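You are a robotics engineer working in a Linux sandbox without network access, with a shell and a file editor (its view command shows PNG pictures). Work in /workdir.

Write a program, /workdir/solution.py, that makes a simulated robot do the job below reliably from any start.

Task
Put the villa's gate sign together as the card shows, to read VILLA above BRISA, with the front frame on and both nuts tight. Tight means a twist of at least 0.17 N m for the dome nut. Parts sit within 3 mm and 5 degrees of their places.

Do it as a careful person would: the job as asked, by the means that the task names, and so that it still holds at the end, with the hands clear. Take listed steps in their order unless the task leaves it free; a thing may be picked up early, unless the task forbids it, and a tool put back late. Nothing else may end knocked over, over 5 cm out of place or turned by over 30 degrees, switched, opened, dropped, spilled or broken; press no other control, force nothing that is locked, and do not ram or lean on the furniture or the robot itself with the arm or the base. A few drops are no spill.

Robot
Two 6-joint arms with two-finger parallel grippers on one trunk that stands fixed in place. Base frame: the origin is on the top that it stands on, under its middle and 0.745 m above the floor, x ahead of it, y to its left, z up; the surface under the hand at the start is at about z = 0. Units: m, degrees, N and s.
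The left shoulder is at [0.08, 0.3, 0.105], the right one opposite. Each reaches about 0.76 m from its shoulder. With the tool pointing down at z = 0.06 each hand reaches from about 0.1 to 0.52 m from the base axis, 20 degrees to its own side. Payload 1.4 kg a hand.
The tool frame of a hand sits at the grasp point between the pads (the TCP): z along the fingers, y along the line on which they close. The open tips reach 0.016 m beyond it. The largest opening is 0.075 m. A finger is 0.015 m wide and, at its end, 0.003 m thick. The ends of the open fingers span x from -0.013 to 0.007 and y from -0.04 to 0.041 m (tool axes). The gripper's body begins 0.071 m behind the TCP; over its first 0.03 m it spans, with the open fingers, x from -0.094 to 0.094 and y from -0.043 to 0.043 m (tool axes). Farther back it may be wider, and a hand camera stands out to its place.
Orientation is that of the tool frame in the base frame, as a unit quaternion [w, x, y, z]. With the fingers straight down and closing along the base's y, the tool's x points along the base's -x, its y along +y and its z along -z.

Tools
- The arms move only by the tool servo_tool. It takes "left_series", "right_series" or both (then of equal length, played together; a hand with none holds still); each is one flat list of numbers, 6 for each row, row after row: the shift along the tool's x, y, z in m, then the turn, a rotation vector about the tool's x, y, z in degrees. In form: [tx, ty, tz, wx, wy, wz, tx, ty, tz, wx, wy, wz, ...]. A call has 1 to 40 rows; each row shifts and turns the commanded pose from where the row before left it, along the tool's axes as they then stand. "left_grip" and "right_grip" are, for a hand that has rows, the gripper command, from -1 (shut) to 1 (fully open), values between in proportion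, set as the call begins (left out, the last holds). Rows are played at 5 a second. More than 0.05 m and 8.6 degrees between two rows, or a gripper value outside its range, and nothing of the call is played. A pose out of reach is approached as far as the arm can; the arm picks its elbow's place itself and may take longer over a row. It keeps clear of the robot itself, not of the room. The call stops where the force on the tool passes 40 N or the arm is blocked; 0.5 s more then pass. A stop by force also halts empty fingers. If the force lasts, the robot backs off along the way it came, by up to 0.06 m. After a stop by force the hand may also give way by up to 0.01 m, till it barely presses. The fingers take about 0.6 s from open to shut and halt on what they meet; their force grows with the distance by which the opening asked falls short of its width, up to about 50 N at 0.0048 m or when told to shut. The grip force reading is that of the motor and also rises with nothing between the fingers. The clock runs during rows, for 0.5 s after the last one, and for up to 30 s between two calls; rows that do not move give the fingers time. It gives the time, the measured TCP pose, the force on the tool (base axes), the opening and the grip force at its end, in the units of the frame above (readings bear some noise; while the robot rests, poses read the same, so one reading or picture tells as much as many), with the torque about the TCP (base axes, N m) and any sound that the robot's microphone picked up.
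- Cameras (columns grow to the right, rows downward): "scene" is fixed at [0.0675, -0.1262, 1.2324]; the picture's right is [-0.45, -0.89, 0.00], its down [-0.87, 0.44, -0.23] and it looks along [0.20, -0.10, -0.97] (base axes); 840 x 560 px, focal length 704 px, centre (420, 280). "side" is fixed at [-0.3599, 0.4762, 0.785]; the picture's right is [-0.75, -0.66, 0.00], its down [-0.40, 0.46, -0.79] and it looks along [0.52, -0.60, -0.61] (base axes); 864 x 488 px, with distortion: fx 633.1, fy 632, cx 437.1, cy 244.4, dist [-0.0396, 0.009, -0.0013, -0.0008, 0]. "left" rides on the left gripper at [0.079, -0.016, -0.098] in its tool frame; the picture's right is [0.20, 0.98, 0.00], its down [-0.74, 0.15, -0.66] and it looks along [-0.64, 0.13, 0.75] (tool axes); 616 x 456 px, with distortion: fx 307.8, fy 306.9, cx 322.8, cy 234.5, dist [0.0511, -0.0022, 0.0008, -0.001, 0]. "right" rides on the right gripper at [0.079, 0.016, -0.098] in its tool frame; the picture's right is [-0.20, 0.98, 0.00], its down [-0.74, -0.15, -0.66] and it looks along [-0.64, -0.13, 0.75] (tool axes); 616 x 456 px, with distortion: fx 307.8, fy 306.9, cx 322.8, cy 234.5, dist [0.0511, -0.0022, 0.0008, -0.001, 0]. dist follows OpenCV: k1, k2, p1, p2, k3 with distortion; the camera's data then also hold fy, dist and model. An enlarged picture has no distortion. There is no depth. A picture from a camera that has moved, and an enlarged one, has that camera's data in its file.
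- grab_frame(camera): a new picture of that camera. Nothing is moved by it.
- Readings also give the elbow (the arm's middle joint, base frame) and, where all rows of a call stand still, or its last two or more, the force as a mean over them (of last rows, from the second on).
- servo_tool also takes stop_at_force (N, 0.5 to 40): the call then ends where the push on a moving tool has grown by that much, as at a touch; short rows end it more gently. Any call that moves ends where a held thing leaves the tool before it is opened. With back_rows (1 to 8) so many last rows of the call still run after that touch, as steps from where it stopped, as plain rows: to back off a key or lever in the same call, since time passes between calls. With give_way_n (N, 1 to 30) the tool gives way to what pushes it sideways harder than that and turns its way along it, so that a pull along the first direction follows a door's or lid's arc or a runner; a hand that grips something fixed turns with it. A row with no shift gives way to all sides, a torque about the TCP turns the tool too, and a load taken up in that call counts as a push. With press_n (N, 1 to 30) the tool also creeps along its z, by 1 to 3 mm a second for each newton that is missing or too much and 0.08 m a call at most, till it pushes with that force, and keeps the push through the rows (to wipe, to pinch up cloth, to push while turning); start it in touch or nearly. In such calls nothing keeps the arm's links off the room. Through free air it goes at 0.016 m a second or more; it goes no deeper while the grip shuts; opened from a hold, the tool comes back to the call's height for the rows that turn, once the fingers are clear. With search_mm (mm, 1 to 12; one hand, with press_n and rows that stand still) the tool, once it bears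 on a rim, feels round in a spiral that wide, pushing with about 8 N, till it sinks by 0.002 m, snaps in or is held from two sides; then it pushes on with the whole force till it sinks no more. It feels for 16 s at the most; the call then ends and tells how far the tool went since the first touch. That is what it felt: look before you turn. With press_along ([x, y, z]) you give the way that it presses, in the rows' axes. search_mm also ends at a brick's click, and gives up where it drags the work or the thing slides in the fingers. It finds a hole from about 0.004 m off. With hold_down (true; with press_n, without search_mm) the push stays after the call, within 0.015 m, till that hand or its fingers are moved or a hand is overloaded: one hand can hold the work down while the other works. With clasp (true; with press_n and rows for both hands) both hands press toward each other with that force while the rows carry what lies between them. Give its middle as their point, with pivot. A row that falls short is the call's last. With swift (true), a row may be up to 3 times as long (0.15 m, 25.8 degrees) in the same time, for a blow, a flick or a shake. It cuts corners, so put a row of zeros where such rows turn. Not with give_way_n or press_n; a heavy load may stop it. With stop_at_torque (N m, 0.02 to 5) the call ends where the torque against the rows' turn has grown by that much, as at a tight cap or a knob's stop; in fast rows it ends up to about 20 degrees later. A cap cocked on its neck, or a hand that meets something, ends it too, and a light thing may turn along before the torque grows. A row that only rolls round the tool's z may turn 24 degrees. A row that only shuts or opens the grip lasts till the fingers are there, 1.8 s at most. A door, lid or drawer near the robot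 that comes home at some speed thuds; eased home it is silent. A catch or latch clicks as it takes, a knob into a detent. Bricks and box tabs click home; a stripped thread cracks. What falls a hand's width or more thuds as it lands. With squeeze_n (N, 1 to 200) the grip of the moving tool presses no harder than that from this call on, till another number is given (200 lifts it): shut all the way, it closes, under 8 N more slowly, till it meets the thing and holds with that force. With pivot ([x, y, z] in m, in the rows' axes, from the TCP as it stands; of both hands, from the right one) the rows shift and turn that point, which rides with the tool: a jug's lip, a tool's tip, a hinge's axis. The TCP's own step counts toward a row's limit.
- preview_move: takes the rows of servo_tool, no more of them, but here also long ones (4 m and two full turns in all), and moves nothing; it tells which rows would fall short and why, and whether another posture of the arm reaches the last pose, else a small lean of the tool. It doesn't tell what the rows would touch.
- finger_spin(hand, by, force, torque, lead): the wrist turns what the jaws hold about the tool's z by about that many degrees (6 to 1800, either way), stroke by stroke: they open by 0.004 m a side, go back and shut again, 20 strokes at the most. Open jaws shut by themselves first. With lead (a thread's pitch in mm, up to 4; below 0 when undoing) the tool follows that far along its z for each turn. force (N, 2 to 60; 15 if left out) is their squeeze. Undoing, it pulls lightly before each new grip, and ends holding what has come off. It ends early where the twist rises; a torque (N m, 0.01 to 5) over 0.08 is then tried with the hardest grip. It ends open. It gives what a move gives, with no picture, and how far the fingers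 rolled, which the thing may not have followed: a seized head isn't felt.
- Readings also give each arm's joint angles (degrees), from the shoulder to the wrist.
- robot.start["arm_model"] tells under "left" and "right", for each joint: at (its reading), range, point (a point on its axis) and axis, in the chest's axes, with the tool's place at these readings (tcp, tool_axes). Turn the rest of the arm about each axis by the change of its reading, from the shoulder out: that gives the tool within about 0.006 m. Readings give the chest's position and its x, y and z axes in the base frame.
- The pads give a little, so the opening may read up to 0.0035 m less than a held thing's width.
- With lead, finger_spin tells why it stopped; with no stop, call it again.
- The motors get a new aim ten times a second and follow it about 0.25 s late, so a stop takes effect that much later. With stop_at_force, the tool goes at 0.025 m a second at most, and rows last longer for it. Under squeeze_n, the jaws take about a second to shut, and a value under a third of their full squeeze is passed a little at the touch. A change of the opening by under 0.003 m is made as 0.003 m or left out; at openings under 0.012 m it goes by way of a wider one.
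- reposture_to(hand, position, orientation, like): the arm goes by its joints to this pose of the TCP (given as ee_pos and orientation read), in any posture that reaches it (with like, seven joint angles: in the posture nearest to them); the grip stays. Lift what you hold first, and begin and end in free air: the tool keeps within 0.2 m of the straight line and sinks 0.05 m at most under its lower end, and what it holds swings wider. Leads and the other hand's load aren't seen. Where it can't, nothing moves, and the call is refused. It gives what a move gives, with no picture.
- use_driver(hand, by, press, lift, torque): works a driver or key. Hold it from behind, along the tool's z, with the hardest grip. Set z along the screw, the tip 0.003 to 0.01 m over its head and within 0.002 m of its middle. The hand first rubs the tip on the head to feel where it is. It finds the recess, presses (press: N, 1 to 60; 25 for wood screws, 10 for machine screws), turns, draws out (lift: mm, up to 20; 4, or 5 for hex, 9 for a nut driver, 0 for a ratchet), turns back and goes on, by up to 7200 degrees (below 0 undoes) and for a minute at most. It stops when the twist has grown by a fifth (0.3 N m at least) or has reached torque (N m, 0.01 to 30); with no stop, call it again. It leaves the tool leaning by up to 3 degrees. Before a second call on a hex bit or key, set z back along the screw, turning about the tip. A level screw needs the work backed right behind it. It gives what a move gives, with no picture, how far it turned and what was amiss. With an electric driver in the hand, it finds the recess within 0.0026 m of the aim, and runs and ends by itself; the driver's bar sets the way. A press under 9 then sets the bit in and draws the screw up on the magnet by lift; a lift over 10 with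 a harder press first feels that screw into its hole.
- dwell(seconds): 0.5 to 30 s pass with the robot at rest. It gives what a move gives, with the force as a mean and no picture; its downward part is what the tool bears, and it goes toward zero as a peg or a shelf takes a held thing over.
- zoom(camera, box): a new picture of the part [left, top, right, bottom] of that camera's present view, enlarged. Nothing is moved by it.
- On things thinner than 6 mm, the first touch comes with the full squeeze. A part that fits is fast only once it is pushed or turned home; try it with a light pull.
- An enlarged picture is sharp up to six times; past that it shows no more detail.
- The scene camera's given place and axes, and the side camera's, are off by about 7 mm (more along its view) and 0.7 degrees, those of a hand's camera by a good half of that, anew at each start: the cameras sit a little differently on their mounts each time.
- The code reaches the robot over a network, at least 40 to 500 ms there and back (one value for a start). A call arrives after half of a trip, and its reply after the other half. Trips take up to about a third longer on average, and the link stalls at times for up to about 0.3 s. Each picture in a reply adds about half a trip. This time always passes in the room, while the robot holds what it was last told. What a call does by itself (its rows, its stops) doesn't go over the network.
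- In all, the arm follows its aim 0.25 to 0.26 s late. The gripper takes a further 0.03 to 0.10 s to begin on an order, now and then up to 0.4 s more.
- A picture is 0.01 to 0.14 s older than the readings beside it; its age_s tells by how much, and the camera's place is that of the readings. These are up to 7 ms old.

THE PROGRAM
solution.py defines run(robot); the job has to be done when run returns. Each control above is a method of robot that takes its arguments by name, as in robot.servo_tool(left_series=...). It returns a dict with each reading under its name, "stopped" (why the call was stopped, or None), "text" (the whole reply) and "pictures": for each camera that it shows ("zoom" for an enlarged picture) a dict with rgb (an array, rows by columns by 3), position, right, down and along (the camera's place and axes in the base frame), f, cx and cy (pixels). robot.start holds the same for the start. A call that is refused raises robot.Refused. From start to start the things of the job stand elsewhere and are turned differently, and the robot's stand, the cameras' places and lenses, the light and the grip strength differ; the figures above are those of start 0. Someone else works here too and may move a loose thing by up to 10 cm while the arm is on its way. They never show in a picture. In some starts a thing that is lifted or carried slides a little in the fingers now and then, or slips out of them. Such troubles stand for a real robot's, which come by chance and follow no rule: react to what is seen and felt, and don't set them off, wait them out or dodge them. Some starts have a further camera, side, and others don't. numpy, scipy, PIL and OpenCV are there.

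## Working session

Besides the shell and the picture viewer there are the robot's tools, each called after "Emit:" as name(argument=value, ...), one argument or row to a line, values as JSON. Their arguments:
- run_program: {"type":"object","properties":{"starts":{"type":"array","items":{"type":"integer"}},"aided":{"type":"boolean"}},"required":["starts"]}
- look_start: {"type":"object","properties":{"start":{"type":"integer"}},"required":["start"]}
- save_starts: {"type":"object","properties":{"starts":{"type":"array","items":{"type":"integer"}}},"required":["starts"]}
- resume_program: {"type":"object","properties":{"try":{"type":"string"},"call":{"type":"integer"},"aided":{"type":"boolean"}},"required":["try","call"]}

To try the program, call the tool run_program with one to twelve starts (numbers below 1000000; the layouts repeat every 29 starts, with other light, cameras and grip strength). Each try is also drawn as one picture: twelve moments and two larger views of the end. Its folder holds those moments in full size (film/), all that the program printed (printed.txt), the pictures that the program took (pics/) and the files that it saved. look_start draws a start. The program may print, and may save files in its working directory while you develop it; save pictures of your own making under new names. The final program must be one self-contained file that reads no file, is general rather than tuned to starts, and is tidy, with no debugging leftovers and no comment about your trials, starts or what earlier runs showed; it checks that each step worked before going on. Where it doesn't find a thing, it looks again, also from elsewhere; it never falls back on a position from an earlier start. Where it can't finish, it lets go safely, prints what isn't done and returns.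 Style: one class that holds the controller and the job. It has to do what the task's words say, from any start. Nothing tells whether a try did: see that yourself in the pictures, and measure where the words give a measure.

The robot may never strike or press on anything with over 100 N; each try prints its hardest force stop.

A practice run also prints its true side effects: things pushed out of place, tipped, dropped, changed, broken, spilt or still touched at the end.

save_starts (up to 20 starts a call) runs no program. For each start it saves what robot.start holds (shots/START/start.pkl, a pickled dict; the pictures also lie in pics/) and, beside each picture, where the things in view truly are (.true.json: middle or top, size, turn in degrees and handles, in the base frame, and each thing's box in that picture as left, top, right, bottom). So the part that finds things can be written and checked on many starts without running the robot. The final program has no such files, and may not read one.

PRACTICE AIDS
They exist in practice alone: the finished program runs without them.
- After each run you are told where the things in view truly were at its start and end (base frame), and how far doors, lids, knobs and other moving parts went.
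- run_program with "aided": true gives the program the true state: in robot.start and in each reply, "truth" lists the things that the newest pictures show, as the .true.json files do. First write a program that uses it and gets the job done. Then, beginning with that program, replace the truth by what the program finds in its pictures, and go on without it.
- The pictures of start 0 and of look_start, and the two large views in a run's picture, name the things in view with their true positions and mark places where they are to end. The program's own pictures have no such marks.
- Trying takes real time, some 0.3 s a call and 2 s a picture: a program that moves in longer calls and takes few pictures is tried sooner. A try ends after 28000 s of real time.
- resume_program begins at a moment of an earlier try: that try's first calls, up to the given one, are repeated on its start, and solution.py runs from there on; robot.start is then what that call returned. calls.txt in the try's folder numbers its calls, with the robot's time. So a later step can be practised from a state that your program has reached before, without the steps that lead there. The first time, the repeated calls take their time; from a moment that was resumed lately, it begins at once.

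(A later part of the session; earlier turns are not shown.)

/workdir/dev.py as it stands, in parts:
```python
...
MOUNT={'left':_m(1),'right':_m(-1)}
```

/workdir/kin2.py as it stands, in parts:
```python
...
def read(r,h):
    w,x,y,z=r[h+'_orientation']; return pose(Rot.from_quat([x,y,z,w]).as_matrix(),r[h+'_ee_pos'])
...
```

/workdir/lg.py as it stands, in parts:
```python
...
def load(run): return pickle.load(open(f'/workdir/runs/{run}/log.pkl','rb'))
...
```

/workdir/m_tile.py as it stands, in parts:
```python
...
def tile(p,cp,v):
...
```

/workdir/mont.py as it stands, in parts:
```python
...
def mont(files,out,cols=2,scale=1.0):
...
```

View /workdir/view/a.png

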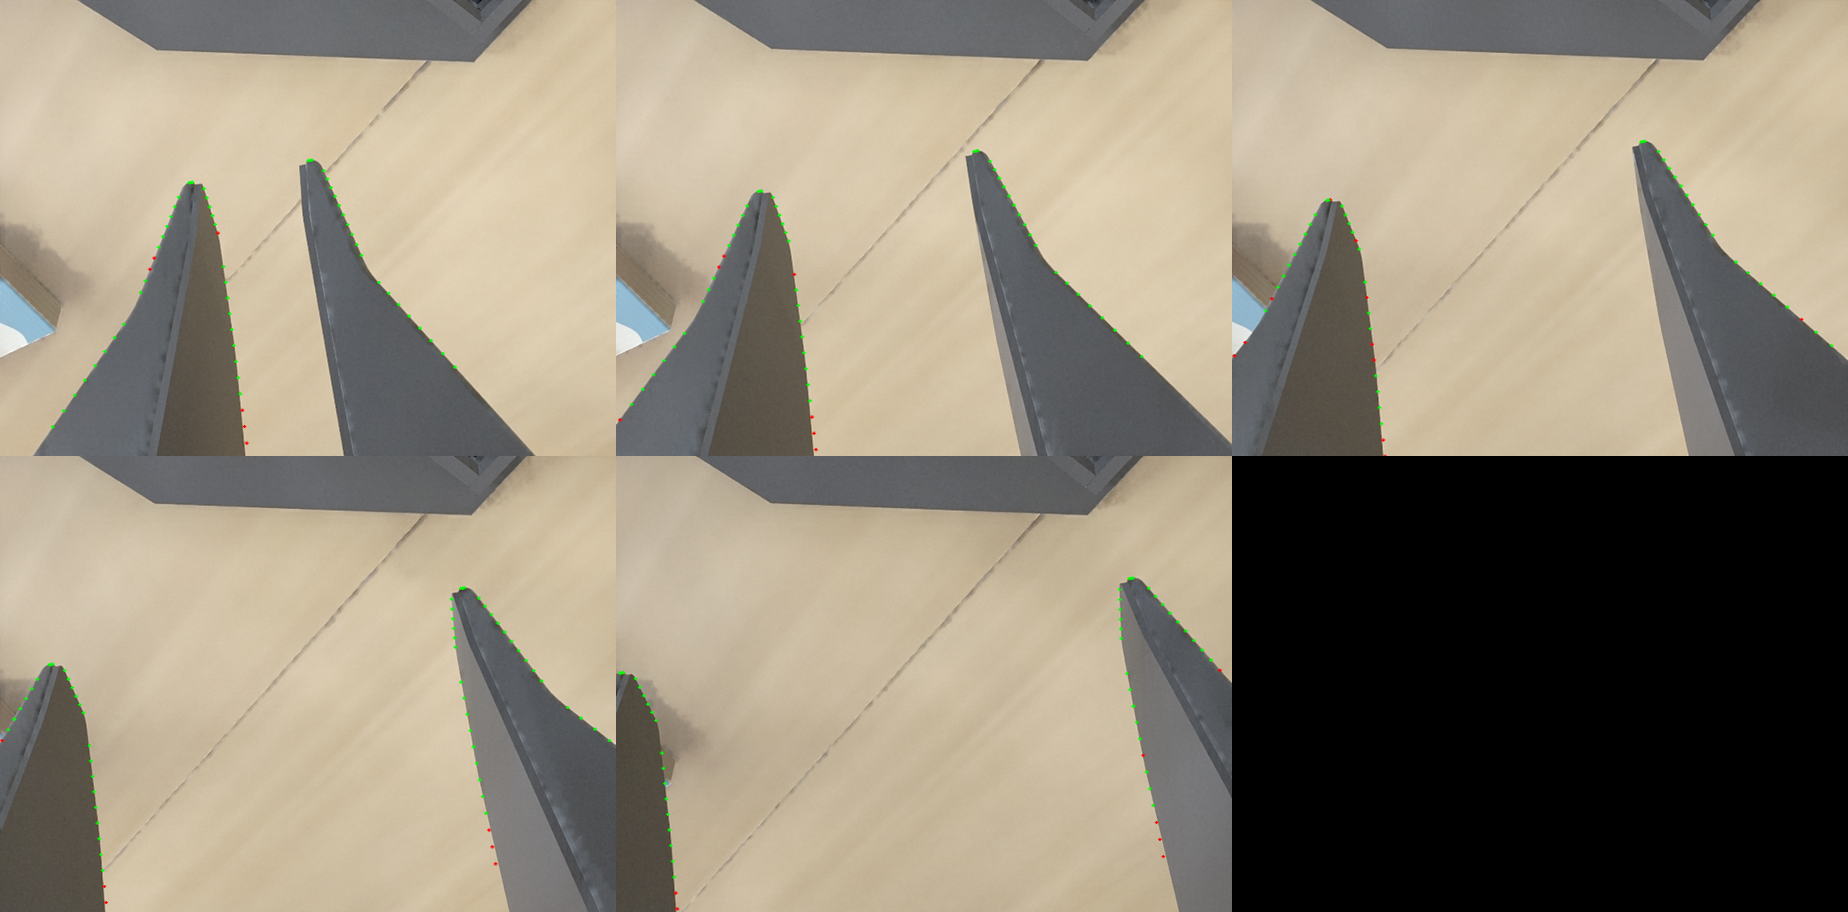

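```bash
cd /workdir
mkdir -p parts; cat > parts/a_geom.py <<'E'
"""Assembles the gate sign: letter tiles, front frame, two dome nuts.

Lengths are in mm and angles in radians inside this file; the robot's units are used only at its interface.
A part's frame has x along the reading direction, y toward the top of the sign and z up, with z = 0 under the part.
"""
import cv2
import numpy as np
from scipy.optimize import least_squares
from scipy.spatial.transform import Rotation

DEG = np.pi / 180


# ---------------------------------------------------------------- rigid geometry (works on stacks of poses)

def pose(R=np.eye(3), p=(0, 0, 0)):
    R, p = np.asarray(R, float), np.asarray(p, float)
    T = np.zeros(np.broadcast_shapes(R.shape[:-2], p.shape[:-1]) + (4, 4))
    T[..., :3, :3], T[..., :3, 3], T[..., 3, 3] = R, p, 1
    return T


def shift(x=0, y=0, z=0):
    return pose(p=np.stack(np.broadcast_arrays(x, y, z), -1))


def turn(axis, angle):
    angle = np.asarray(angle, float)
    i, j = (axis + 1) % 3, (axis + 2) % 3
    T = np.zeros(angle.shape + (4, 4))
    T[..., axis, axis] = T[..., 3, 3] = 1
    T[..., i, i] = T[..., j, j] = np.cos(angle)
    T[..., j, i], T[..., i, j] = np.sin(angle), -np.sin(angle)
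    return T


def flat(x, y, yaw, z=0):
    return shift(x, y, z) @ turn(2, yaw)


def inverse(T):
    R = np.swapaxes(T[..., :3, :3], -1, -2)
    return pose(R, -(R @ T[..., :3, 3:])[..., 0])


def apply(T, points):
    return np.asarray(points, float) @ np.swapaxes(T[..., :3, :3], -1, -2) + T[..., None, :3, 3]


def to_pose(v):
    return pose(Rotation.from_rotvec(v[..., 3:]).as_matrix(), v[..., :3])


def to_vector(T):
    return np.concatenate([T[..., :3, 3], Rotation.from_matrix(T[..., :3, :3]).as_rotvec()], -1)


def yaw_of(T):
    return np.arctan2(T[..., 1, 0], T[..., 0, 0])


def tilt_of(T):
    return np.arccos(np.clip(np.abs(T[..., 2, 2]), 0, 1))


def level(T, z=0):
    return flat(T[0, 3], T[1, 3], yaw_of(T), z)


def gap(A, B):
    """Distance between two poses in the table's plane."""
    return np.linalg.norm(A[..., :2, 3] - B[..., :2, 3], axis=-1)


def nearest_rotation(M):
    u, _, v = np.linalg.svd(M)
    return u @ v


def box(x, y, z=(0,)):
    return np.array([(a, b, c) for a in x for b in y for c in z], float)


# ---------------------------------------------------------------- the arms

SIDE = {"left": 1, "right": -1}
JOINT_LOW = np.array([-148, -88, 2, -88, 2, -118]) * DEG
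JOINT_HIGH = np.array([148, 118, 175, 88, 178, 118]) * DEG
UPPER_ARM, FOREARM, WRIST = 264, (245, 60), 74
FLANGE = turn(1, np.pi / 2) @ shift(44, 0, 166.3)
DOWN = turn(1, np.pi)
TIP = np.array([1.2, 0, 16])


def arm_base(hand):
    return shift(60, 300 * SIDE[hand], 105)


def links(hand, q):
    """Frames of the upper arm, the forearm, the wrist and the tool. Both arms count their joints alike here."""
    upper = arm_base(hand) @ turn(2, q[..., 0]) @ shift(20) @ turn(1, q[..., 1])
    fore = upper @ shift(z=UPPER_ARM) @ turn(1, q[..., 2] - np.pi / 2)
    wrist = fore @ shift(FOREARM[0], 0, FOREARM[1]) @ turn(1, q[..., 3])
    return upper, fore, wrist, wrist @ shift(WRIST) @ turn(2, np.pi / 2 - q[..., 4]) @ turn(0, q[..., 5]) @ FLANGE


def forward(hand, q):
    return links(hand, q)[3]


def solve(hand, T):
    """Joint angles for a tool pose; not a number where it is out of reach."""
    W = inverse(arm_base(hand)) @ T @ inverse(FLANGE)
    swing = np.arctan2(W[..., 1, 3], W[..., 0, 3])
    W = turn(2, -swing) @ W
    pitch = np.arctan2(-W[..., 0, 0], -W[..., 2, 0]) + np.pi / 2
    aside = np.arcsin(np.clip(W[..., 1, 0], -1, 1))
    rest = turn(2, -aside) @ turn(1, -pitch) @ W
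    u, v = W[..., 0, 3] - 20 - WRIST * np.cos(pitch), W[..., 2, 3] + WRIST * np.sin(pitch)
    a, b, c = UPPER_ARM, np.hypot(*FOREARM), np.hypot(u, v)
    with np.errstate(invalid="ignore"):
        shoulder = np.arctan2(u, v) - np.arccos((a * a + c * c - b * b) / (2 * a * c))
        elbow = np.pi - np.arccos((a * a + b * b - c * c) / (2 * a * b)) + np.arctan2(FOREARM[1], FOREARM[0])
    return np.stack([swing, shoulder, elbow, pitch - shoulder - elbow + np.pi / 2, np.pi / 2 - aside,
                     np.arctan2(rest[..., 2, 1], rest[..., 1, 1])], -1)


def leeway(q):
    """How far a posture is from the ends of its joints and from a stretched elbow."""
    spare = np.minimum(np.minimum(q - JOINT_LOW, JOINT_HIGH - q).min(-1), (q[..., 2] - 24 * DEG) / 2)
    return np.nan_to_num(spare, nan=-1)
E
cat > parts/b_vision.py <<'E'


# ---------------------------------------------------------------- shapes of the parts

TILE_TOP, PLATE_TOP, WALL_TOP, BOSS_TOP, STUD_TOP, REST_TOP, FRAME_TOP, NUT_TOP = 9, 3, 7.4, 12.2, 26, 14, 5, 18.5
STUD_X, ROW_Y, PITCH = 100, 33.5, 30.45
WORDS = ("VILLA", "BRISA")
PLATE = [(118, -20), (118, 20), (85, 70.6), (-85, 70.6), (-118, 20), (-118, -20), (-85, -70.6), (85, -70.6)]
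NUT_PROFILE = [(11.6, 0), (12.4, 0.9), (12.4, 10.8), (11.4, 11.8), (10.2, 14), (8, 16.1), (5, 17.7), (2, 18.4)]
LETTERS = {
    "V": [(3, [(-7.4, 9.6), (0.2, -9)]), (1.4, [(0.2, -10.5), (8, 9.6)]), (1.2, [(-11.2, 9.6), (-1.8, 9.6)]),
          (1.2, [(3.8, 9.6), (11.6, 9.6)])],
    "I": [(3, [(0, 9), (0, -10)]), (1.2, [(-5, 9.6), (5, 9.6)]), (1.2, [(-5, -10.4), (5, -10.4)])],
    "L": [(3, [(-3.8, 9), (-3.8, -10)]), (1.2, [(-9, 9.6), (1.8, 9.6)]),
          (1.4, [(-9, -10.4), (7, -10.2), (8.6, -4.5)])],
    "A": [(3, [(0, 8), (7.4, -10)]), (1.4, [(-0.4, 9.6), (-8, -10)]), (1.2, [(-5, -3.3), (4, -3.3)]),
          (1.2, [(-11.6, -10.4), (-3.5, -10.4)]), (1.2, [(1.8, -10.4), (11, -10.4)])],
    "B": [(3, [(-4, 9), (-4, -10)]), (1.2, [(-9, 9.6), (2, 9.6), (5, 7.5), (5, 2.5), (2, 0), (-4, 0)]),
          (1.2, [(2, 0), (6.5, -2.5), (6.5, -8), (3, -10.4), (-9, -10.4)]),
          (3, [(5.6, 6.5), (5.6, 3.5)]), (3, [(7.3, -3.5), (7.3, -7)])],
    "R": [(3, [(-4.6, 9), (-4.6, -10)]), (1.2, [(-9.6, 9.6), (2, 9.6), (5, 7.5), (5, 2.3), (2, -0.5), (-4, -0.5)]),
          (1.2, [(-9.6, -10.4), (0.5, -10.4)]), (3, [(5.8, 6.5), (5.8, 3.3)]),
          (2.6, [(3.5, -1.5), (5.5, -4.5), (6.5, -9), (8.5, -10)])],
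    "S": [(1.3, [(5.8, 4), (5.8, 9.5), (4, 8.3), (0, 9.7), (-4, 8.8), (-6, 6)]),
          (2.8, [(-5.8, 5), (-4.5, 2.3), (4, -1.8), (5.9, -5)]),
          (1.3, [(6, -6), (4, -9.5), (0, -10.5), (-5, -9), (-7, -10.3), (-7, -3.5)])],
}
BLUE_INSIDE, DARK_INSIDE, BRASS_INSIDE = np.array([[1, 0, -1], [0.6, 0.3, -0.2], [-0.4, -0.6, 1]])


def line(a, b, count, inset=0.08):
    """Points and directions along an edge. Seen from above, the inside lies to the left."""
    a, b = (np.append(p, 0)[:3].astype(float) for p in (a, b))
    return a + np.linspace(inset, 1 - inset, count)[:, None] * (b - a), np.tile((b - a) / np.linalg.norm(b - a), (count, 1))


def arc(centre, radius, angles, sense=1):
    c, s = np.cos(angles), np.sin(angles)
    return np.append(centre, 0)[:3] + np.c_[c, s, 0 * c] * radius, np.c_[-s, c, 0 * c] * sense


def skyline(edge, profile, eye):
    """Moves an edge to that point of its cross-section (outward, up) which stands out most for the eye."""
    points, along = edge
    out = np.c_[along[:, 1], -along[:, 0], 0 * along[:, 0]]
    options = np.stack([points + out * a + (0, 0, b) for a, b in profile], 1)
    angle = np.arctan2(((options - eye) * out[:, None]).sum(-1), eye[2] - options[..., 2])
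    return options[np.arange(len(points)), angle.argmax(1)], along


def flanks(centre, radius, low, high, eye, count):
    """The two straight outlines of an upright cylinder."""
    toward = eye[:2] - centre
    angles = np.arctan2(toward[1], toward[0]) + np.array([1, -1]) * np.arccos(min(radius / np.hypot(*toward), 1))
    right, left = arc(centre, radius, angles)[0][:, :2]
    return [line((*right, low), (*right, high), count), line((*left, high), (*left, low), count)]


def joined(edges, colour):
    points, along = (np.vstack(part) for part in zip(*edges))
    return points, along, np.tile(colour, (len(points), 1))


def tile_edges(eye):
    w, end, band = 14.86, 28.9, 18
    x, t = np.linspace(13.5, -13.5, 20), np.linspace(0, 2 * np.pi, 14, endpoint=False)
    wave = np.c_[x, -20.36 - 1.15 * np.sin(x * 0.419), 0 * x], np.c_[-1 + 0 * x, 0.482 * np.cos(x * 0.419), 0 * x]
    dot = np.c_[5.97 * np.cos(t), 22.24 - 3.1 * np.sin(t), 0 * t], np.c_[-5.97 * np.sin(t), -3.1 * np.cos(t), 0 * t]
    points, along, colour = joined(
        [line((w, end), (-w, end), 12), line((-w, end), (-w, band), 7, 0.15), line((-w, band), (w, band), 14),
         line((w, band), (w, end), 7, 0.15), line((-w, -end), (w, -end), 12), line((w, -end), (w, -21), 6, 0.15),
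         line((-w, -21), (-w, -end), 6, 0.15), wave, dot], BLUE_INSIDE)
    return points + (0, 0, TILE_TOP), along, colour


def sign_edges(eye, framed=False):
    edges = []
    for a, b in zip(PLATE, PLATE[1:] + PLATE[:1]):
        profile = [(-0.3, 0), (0, 0.4), (0, PLATE_TOP - 0.4), (-0.3, PLATE_TOP)]
        points, along = line(a, b, 44 if a[1] == b[1] else 18, 0.04)
        if a[1] == b[1]:
            profile += [(-3.75, WALL_TOP)] + [(0, BOSS_TOP + FRAME_TOP)] * framed
        points, along = skyline((points, along), profile, eye)
        keep = ((np.abs(points[:, 0]) > 47) | (points[:, 1] < 60)) & (points[:, 2] < BOSS_TOP)
        edges.append((points[keep], along[keep]))
    studs = [edge for x in (-STUD_X, STUD_X) for edge in flanks(np.array([x, 0]), 2.9, 18.5, STUD_TOP - 1.2, eye, 4)]
    return tuple(np.vstack(pair) for pair in zip(joined(edges, DARK_INSIDE), joined(studs, -DARK_INSIDE)))


def frame_edges(eye):
    edges = []
    for s in (1, -1):
        for a, b, count in (((85, 70.7), (-85, 70.7), 34), ((85, 14), (85, 70.7), 12), ((85, -70.7), (85, -14), 12),
                            ((-74, 60), (74, 60), 30), ((74, 60), (74, 6.9), 12), ((74, 6.9), (-74, 6.9), 30),
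                            ((-74, 6.9), (-74, 60), 12)):
            edges.append(line(np.multiply(a, s), np.multiply(b, s), count, 0.06))
        edges.append(arc((STUD_X * s, 0), 12.95, np.linspace(-2.2, 2.2, 14) + (s < 0) * np.pi))
    profile = [(-0.3, 0), (0, 0.3), (0, FRAME_TOP - 0.3), (-0.3, FRAME_TOP)]
    return joined([skyline(edge, profile, eye) for edge in edges], DARK_INSIDE)


def nut_edges(eye):
    ring = arc((0, 0), 0, np.linspace(0, 2 * np.pi, 56, endpoint=False))
    return joined([skyline(ring, NUT_PROFILE, eye)] + flanks(np.zeros(2), 12.4, 1, 10.7, eye, 8), BRASS_INSIDE)


def finger_edges(eye, opening=75):
    edges = []
    for s in (1, -1):
        corners = np.array([(-28.5, 0.2, -11.8), (-4.4, 0, 15.9), (6.9, 0, 16), (7, 1.3, 16.15), (7, 2.1, 16.15),
                            (6.6, 2.9, 16.6), (6.7, 7.8, -11), (6.8, 16.4, -31.8)]) * (1, s, 1) + (0, s * opening / 2, 0)
        for i, count in ((0, 14), (1, 8), (3, 4), (5, 14), (6, 10)):
            edges.append(line(*corners[i:i + 2][::s], count, 0.12))
    return joined(edges, DARK_INSIDE)


def hand_blocks(opening):
    """Corners of convex blocks that cover the gripper as its own camera sees it."""
    fingers = [np.vstack([box(x, (s * opening / 2, s * (opening / 2 + thick)), (z,)) for x, thick, z in levels])
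               for s in (1, -1) for levels in ((((-5.5, 7.5), 3.5, 17), ((-30, 7.5), 8.5, -11)),
                                               (((-30, 7.5), 8.5, -11), ((-70, 7.5), 30, -62)))]
    return fingers + [box((-94, 8), (-62, 62), (-58, -100))]


# ---------------------------------------------------------------- seeing
# A view is a dict: rgb, f, cx, cy, pose (of the camera) and hidden (a mask of the pixels to ignore).

def project(view, points):
    P = apply(inverse(view["pose"]), points)
    depth = np.maximum(P[..., 2], 1)
    return P[..., :2] / depth[..., None] * view["f"] + (view["cx"], view["cy"]), depth


def sample(image, uv, outside=0):
    uv = (uv - 0.5).astype(np.float32)
    return cv2.remap(image, uv[..., 0], uv[..., 1], cv2.INTER_LINEAR, borderValue=(outside,) * 3)


def plane_grid(x0, x1, y0, y1, step):
    x, y = np.meshgrid(np.arange(x0, x1, step) + step / 2, np.arange(y0, y1, step) + step / 2)
    return np.stack([x, y, 0 * x], -1)


def smoothed(view, T, step):
    """The picture in log colour, blurred so that it can be sampled at that step near T."""
    blur = 0.4 * step * view["f"] / project(view, T[None, :3, 3])[1][0]
    return np.log(cv2.GaussianBlur(view["rgb"], (0, 0), float(np.clip(blur, 0.3, 8))) + 12)


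def hide(view, blocks):
    for block in blocks:
        hull = cv2.convexHull(np.clip(project(view, block)[0], -9999, 9999).astype(np.int32))
        cv2.fillConvexPoly(view["hidden"], hull, 1)


def template(size, step, ground, shapes):
    """Log colour picture of half size (x, y), painted from (colour, polygon) pairs."""
    fine = 4 / step
    image = np.full((round(2 * size[1] / step) * 4, round(2 * size[0] / step) * 4, 3), ground, np.float32)
    for colour, polygon in shapes:
        corners = np.asarray(polygon, float)[:, :2] * fine + np.array(image.shape[1::-1]) / 2 - 0.5
        cv2.fillPoly(image, [np.round(corners).astype(np.int32)], colour)
    return np.log(cv2.resize(image, None, fx=0.25, fy=0.25, interpolation=cv2.INTER_AREA) + 12), step


def rectangle(x0, x1, y0, y1):
    return np.array([(x0, y0), (x1, y0), (x1, y1), (x0, y1)], float)


def disc(x, y, a, b=None):
    return arc((x, y), (a, b or a, 0), np.linspace(0, 2 * np.pi, 24))[0][:, :2]


WOOD, IRON, WHITE, BLUE, TEAL, YELLOW, BRASS = ((170, 135, 90), (52, 50, 50), (205, 200, 185), (40, 60, 150),
                                                (55, 130, 160), (220, 185, 40), (175, 115, 25))
FRAME_SHAPES = [rectangle(-85, 85, 60, 70.7), rectangle(-85, 85, -70.7, -60), rectangle(-STUD_X, STUD_X, -7, 7),
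                rectangle(74, 85, -70, 70), rectangle(-85, -74, -70, 70), disc(STUD_X, 0, 13), disc(-STUD_X, 0, 13)]
SIGN_SHAPES = [np.array(PLATE), disc(-25, 85, 16), disc(25, 85, 16)]
TEMPLATES = {
    "tile": template((15, 28.5), 1.5, WHITE, [(BLUE, rectangle(-15, 15, 18, 29)), (YELLOW, disc(0, 22.2, 6, 3.1)),
                                              (TEAL, rectangle(-15, 15, -29, -20.4)),
                                              ((160, 160, 170), rectangle(-8, 8, -11, 10))]),
    "nut": template((20, 20), 1, WOOD, [(BRASS, disc(0, 0, 13))]),
    "sign": template((132, 108), 3, WOOD, [(IRON, shape) for shape in SIGN_SHAPES]),
    "frame": template((120, 80), 2, WOOD, [(IRON, shape) for shape in FRAME_SHAPES]),
}
EDGES = {"tile": tile_edges, "nut": nut_edges, "sign": sign_edges, "frame": frame_edges}
FACE = {"tile": TILE_TOP, "nut": 9, "sign": PLATE_TOP, "frame": FRAME_TOP / 2}


def match(view, kind, guess, radius, turns):
    """The best place for a part's template in the plane of a guess, and its correlation."""
    pattern, step = TEMPLATES[kind]
    image = smoothed(view, guess, step)
    mean = image[::8, ::8].mean((0, 1))
    image[view["hidden"] > 0] = mean
    image -= mean
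    spare = int(radius / step) + 1
    x, y = (np.array(pattern.shape[1::-1]) / 2 + spare) * step
    grid = plane_grid(-x, x - step / 2, -y, y - step / 2, step) + (0, 0, FACE[kind])
    best = -1, guess
    for angle in turns:
        T = guess @ turn(2, angle)
        score = cv2.matchTemplate(sample(image, project(view, apply(T, grid))[0]), pattern, cv2.TM_CCOEFF_NORMED)
        _, top, _, (i, j) = cv2.minMaxLoc(score)
        if top > best[0]:
            best = top, T @ shift((i - spare) * step, (j - spare) * step)
    return best


def find_edges(view, T, model, reach):
    """Looks for the model's edges within reach. Returns model points, image normals and found pixels."""
    points, along, colour = model(apply(inverse(T), view["pose"][None, :3, 3])[0])
    uv, depth = project(view, apply(T, points))
    tangent = project(view, apply(T, points + 0.05 * along))[0] - uv
    tangent /= np.linalg.norm(tangent, axis=1, keepdims=True) + 1e-9
    normal = np.c_[-tangent[:, 1], tangent[:, 0]]
    seen = (sample(view["hidden"], uv[:, None], 1)[:, 0] == 0) & (uv > 5).all(1) & (uv < np.array(view["rgb"].shape[1::-1]) - 5).all(1)
    if not seen.any():
        return points[seen], normal[seen], uv[seen], seen[seen]
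    points, colour, uv, normal, tangent = (a[seen] for a in (points, colour, uv, normal, tangent))
    step = np.maximum(reach * view["f"] / depth[seen] / 24, 0.25)
    count, half = 24, int(np.clip(1.2 / np.median(step), 1, 5) + 0.5)
    offsets = np.arange(-count - half, count + half + 1) * step[:, None]
    spots = uv[:, None] + offsets[..., None] * normal[:, None]
    profile = sum(sample(view["rgb"], spots + k * tangent[:, None]) for k in (-2, -1, 0, 1, 2)) / 5
    value = (profile * colour[:, None]).sum(-1)
    rise = value[:, 2 * half:] - value[:, :-2 * half]
    rise *= sample(view["hidden"], spots[:, half:-half], 1) == 0
    peak = (rise * np.exp(-0.5 * (np.arange(-count, count + 1) / count) ** 2))[:, 1:-1].argmax(1) + 1
    a, b, c = (rise[np.arange(len(peak)), peak + k] for k in (-1, 0, 1))
    fine = np.clip(0.5 * (a - c) / np.minimum(a - 2 * b + c, -1e-6), -1, 1)
    good = (b >= a) & (b >= c) & (b > max(4, 0.15 * np.percentile(b, 80)))
    return points, normal, uv + normal * ((peak - count + fine) * step)[:, None], good


def fit(views, model, guess, slack, reaches):
    """Refines a pose on the edges in the views. Slack is the guess's uncertainty (mm, degrees) in its own axes.

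    Returns the pose, the share of the visible edge points that agree with it, and their number.
    """
    T, prior = guess, np.diag(1 / (np.asarray(slack, float) * (1, 1, 1, DEG, DEG, DEG)) ** 2)
    for reach in reaches:
        found = [(view, *find_edges(view, T, model, reach)) for view in views]
        for _ in range(5):
            H, g, agree, visible = prior.copy(), -prior @ to_vector(inverse(guess) @ T), 0, 0
            for view, points, normal, target, good in found:
                M = inverse(view["pose"]) @ T
                P = apply(M, points)
                uv = P[:, :2] / P[:, 2:] * view["f"] + (view["cx"], view["cy"])
                pixel = P[:, 2] / view["f"]
                error = ((target - uv) * normal).sum(1) * pixel
                push = np.c_[normal, -(normal * P[:, :2]).sum(1) / P[:, 2]] @ M[:3, :3]
                J, noise = np.c_[push, np.cross(points, push)], np.hypot(0.5 * pixel, 0.05)
                weight = good / noise ** 2 / (1 + (error / np.maximum(1.5 * noise, reach / 4)) ** 2) ** 2
                H, g = H + (J.T * weight) @ J, g + (J.T * weight) @ error
                agree, visible = agree + (good & (np.abs(error) < 2.5 * noise)).sum(), visible + len(good)
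            T = T @ to_pose(np.linalg.solve(H, g))
    return T, agree / max(visible, 1), agree


def read_letter(view, T):
    """The letter on a tile and its lead over the next best one."""
    grid = plane_grid(-13, 13, -14, 14, 0.5) + (0, 0, TILE_TOP)
    ink = -sample(smoothed(view, T, 0.5)[..., 0], project(view, apply(T, grid))[0])
    scores = {}
    for letter, strokes in LETTERS.items():
        drawn = np.zeros((280, 260), np.float32)
        for width, stroke in strokes:
            cv2.polylines(drawn, [np.round((np.array(stroke) + (13, 14)) * 10).astype(np.int32)], False, 1, int(width * 10))
        drawn = cv2.GaussianBlur(cv2.resize(drawn, ink.shape[::-1], interpolation=cv2.INTER_AREA), (0, 0), 0.8)
        scores[letter] = np.corrcoef(drawn.ravel(), ink.ravel())[0, 1]
    first, second = sorted(scores, key=scores.get)[:-3:-1]
    return first, scores[first] - scores[second], scores[first]
E
cat > core.py <<'E'
import glob as _g
exec(open('/workdir/parts/a_geom.py').read()); exec(open('/workdir/parts/b_vision.py').read())
np.set_printoptions(precision=2,suppress=True,linewidth=200)
def mkview(p,C=None):
    if C is None: C=pose(nearest_rotation(np.array([p['right'],p['down'],p['along']],float).T),np.array(p['position'])*1000)
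    return dict(rgb=p['rgb'].astype(np.float32),f=p['f'],cx=p['cx'],cy=p['cy'],pose=C,hidden=np.zeros(p['rgb'].shape[:2],np.uint8))
def overlay(view,items,gamma=.7):
    im=(255*(view['rgb'][...,::-1]/255.)**gamma).astype(np.uint8).copy()
    im[view['hidden']>0]=im[view['hidden']>0]//2+np.array([60,0,0],np.uint8)
    for model,T in items:
        pts,n,tg,good=find_edges(view,T,model,.7)
        if not len(pts): continue
        uv,d=project(view,apply(T,pts)); e=np.abs(((tg-uv)*n).sum(1))*d/view['f']
        for p,g,ee,dd in zip(uv,good,e,d): cv2.circle(im,tuple(((p-.5)*16).astype(int)),20,(0,255,0) if g and ee<2.5*np.hypot(.5*dd/view['f'],.05) else (0,0,255),-1,cv2.LINE_AA,4)
    return im
def v6(T): return to_vector(T)/(1,1,1,DEG,DEG,DEG)
E
cat > t1.py <<'E'
from core import *; from lg import *; import time
L=load('005_start16'); tr=[x for x in L[0]['truth'] if x['name']=='letter tile']
for e,x in zip(L[12:22],tr):
    v=mkview(e['pic']); t=time.time()
    sc,T=match(v,'tile',flat(x['centre'][0]*1000,x['centre'][1]*1000,0),40,np.arange(0,360,10)*DEG); t1=time.time()
    T,q,n=fit([v],tile_edges,T,(5,5,20,1,1,10),(4,2,1,.6)); print(round(sc,2),round(q,2),n,v6(T),x['yaw'],read_letter(v,T),round(t1-t,2),round(time.time()-t1,2))
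L2=load('004_start0'); ims=[]
for e in [e for e in L2 if e['tag']=='tile'][-6:]:
    v=mkview(e['pic']); sc,T=match(v,'tile',flat(330,-512,163*DEG),30,np.arange(-10,11,5)*DEG)
    T,q,n=fit([v],tile_edges,T,(20,20,20,6,6,10),(4,2,1,.6)); print(round(sc,2),round(q,2),n,v6(flat(0,0,0)@T@turn(2,-163*DEG)),read_letter(v,T))
ims.append(overlay(v,[(tile_edges,T)]))
for i in (24,29,34):
    v=mkview(L[i]['pic']); T,q,n=fit([v],sign_edges,flat(320,150,-90*DEG),(20,20,20,6,6,6),(20,12,6,3,1.5,.7)); print(q,n,v6(T@turn(2,90*DEG))); ims.append(overlay(v,[(sign_edges,T)]))
v=mkview(L[39]['pic']); sc,T=match(v,'nut',flat(414,422,0),10,[0]); print(sc,v6(T))
g=[x for x in L[0]['truth'] if x['name']=='dome nut'][-1]['centre']
sc,T=match(v,'nut',flat(g[0]*1000,g[1]*1000,0),15,[0]); print(sc,v6(T))
T,q,n=fit([v],nut_edges,T,(20,20,20,3,3,.01),(6,4,2,1,.6)); print(q,n,v6(T)); ims.append(overlay(v,[(nut_edges,T)]))
from dev import MOUNT
M=MOUNT['right'].copy(); M[:3,3]*=1000
v=mkview(L[51]['pic'],M); m=lambda eye:finger_edges(eye,60); T,q,n=fit([v],m,np.eye(4),(5,5,5,.5,.5,.5),(6,4,2,1,.5)); print(q,n,v6(T)); hide(v,[apply(T,b) for b in hand_blocks(60)]); im=overlay(v,[]); v['hidden'][:]=0; ims.append(cv2.addWeighted(im,.5,overlay(v,[(m,T)]),.5,0))
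mont(ims,'view/a.png',3)
E
python3 t1.py
```

```text
0.81 0.82 73 [ 287.87 -198.03    0.48   -0.04    1.72   57.12] 57.0 ('V', np.float64(0.6681359668536591), np.float64(0.9398080631951351)) 0.07 0.01
0.74 0.92 59 [376.31 477.42 -11.98  -1.81   0.72 -62.22] -63.0 ('I', np.float64(0.7464555941089029), np.float64(0.9609077834104012)) 0.07 0.01
0.83 0.74 63 [ 349.81 -277.37    0.99   -0.2    -0.22   -5.3 ] -6.0 ('L', np.float64(0.2478688035344263), np.float64(0.9423119379453677)) 0.06 0.01
0.69 0.03 2 [ 293.51  625.68    2.13    0.01   -0.   -134.02] 170.0 ('A', np.float64(0.07707817595447702), np.float64(0.1271573272442722)) 0.07 0.01
0.85 0.9 79 [210.14  28.11  -4.42   0.58   0.12   7.45] 7.0 ('A', np.float64(0.5897426494376846), np.float64(0.910000044179131)) 0.07 0.01
0.71 0.85 68 [ 42.45 410.44 -13.67  -1.01  -0.05  36.09] 36.0 ('B', np.float64(0.16620603130413059), np.float64(0.9489788005814818)) 0.07 0.02
0.81 0.87 81 [328.6  -80.28  -3.99  -0.91   0.72 156.41] 156.0 ('R', np.float64(0.2280089194639181), np.float64(0.9168838290768991)) 0.07 0.01
0.83 0.87 77 [ 166.43  -98.52    0.15   -0.93    0.58 -153.06] -154.0 ('I', np.float64(0.7457888857256227), np.float64(0.9628675471901786)) 0.07 0.01
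0.84 0.9 88 [ 494.44  180.75  -11.2     0.5    -2.07 -178.62] -179.0 ('S', np.float64(0.33644851639951645), np.float64(0.8966707782911203)) 0.06 0.01
0.66 0.15 8 [ 101.22  576.05    3.08    0.     -0.01 -129.93] 148.0 ('L', np.float64(0.008068163767279049), np.float64(-0.0012155518446325976)) 0.07 0.01
0.7 0.93 91 [ 333.02 -502.28   -8.17    0.36    3.05    0.86] ('I', np.float64(0.7143203313282687), np.float64(0.9213983807849694))
0.72 0.89 87 [ 332.81 -503.34   -8.19    0.3     3.07    0.62] ('I', np.float64(0.7130763204179078), np.float64(0.9215470872986453))
0.64 0.93 91 [ 332.42 -512.14  -10.4     0.27    2.8     0.49] ('I', np.float64(0.7461085725340412), np.float64(0.9433603990008366))
0.59 0.96 94 [ 335.38 -506.84   -8.99    0.72    3.38    0.89] ('I', np.float64(0.7397881072974928), np.float64(0.9359847625008824))
0.75 0.84 82 [ 327.08 -500.92   -8.08    0.18    3.36    0.85] ('I', np.float64(0.7186006823745212), np.float64(0.9246157544903965))
0.76 0.89 87 [ 322.2  -502.64   -9.49    0.21    3.6     0.88] ('I', np.float64(0.736145341001976), np.float64(0.9357170402040302))
0.9101796407185628 152 [315.3  141.35   8.49  -2.09  -1.17   1.95]
0.7526881720430108 140 [308.98 140.53   9.29  -3.59  -0.89   1.36]
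0.6881720430107527 128 [328.75 157.66   8.92  -0.93  -1.55   2.09]
0.0 [403. 411.   0.   0.   0.   0.]
0.7049571871757507 [397. 303.   0.   0.   0.   0.]
0.05454545454545454 3 [397.37 302.35  -2.43   0.38  -0.12   0.  ]
0.03614457831325301 3 [ 2.92  5.36  3.78  0.    0.02 -0.03]
```

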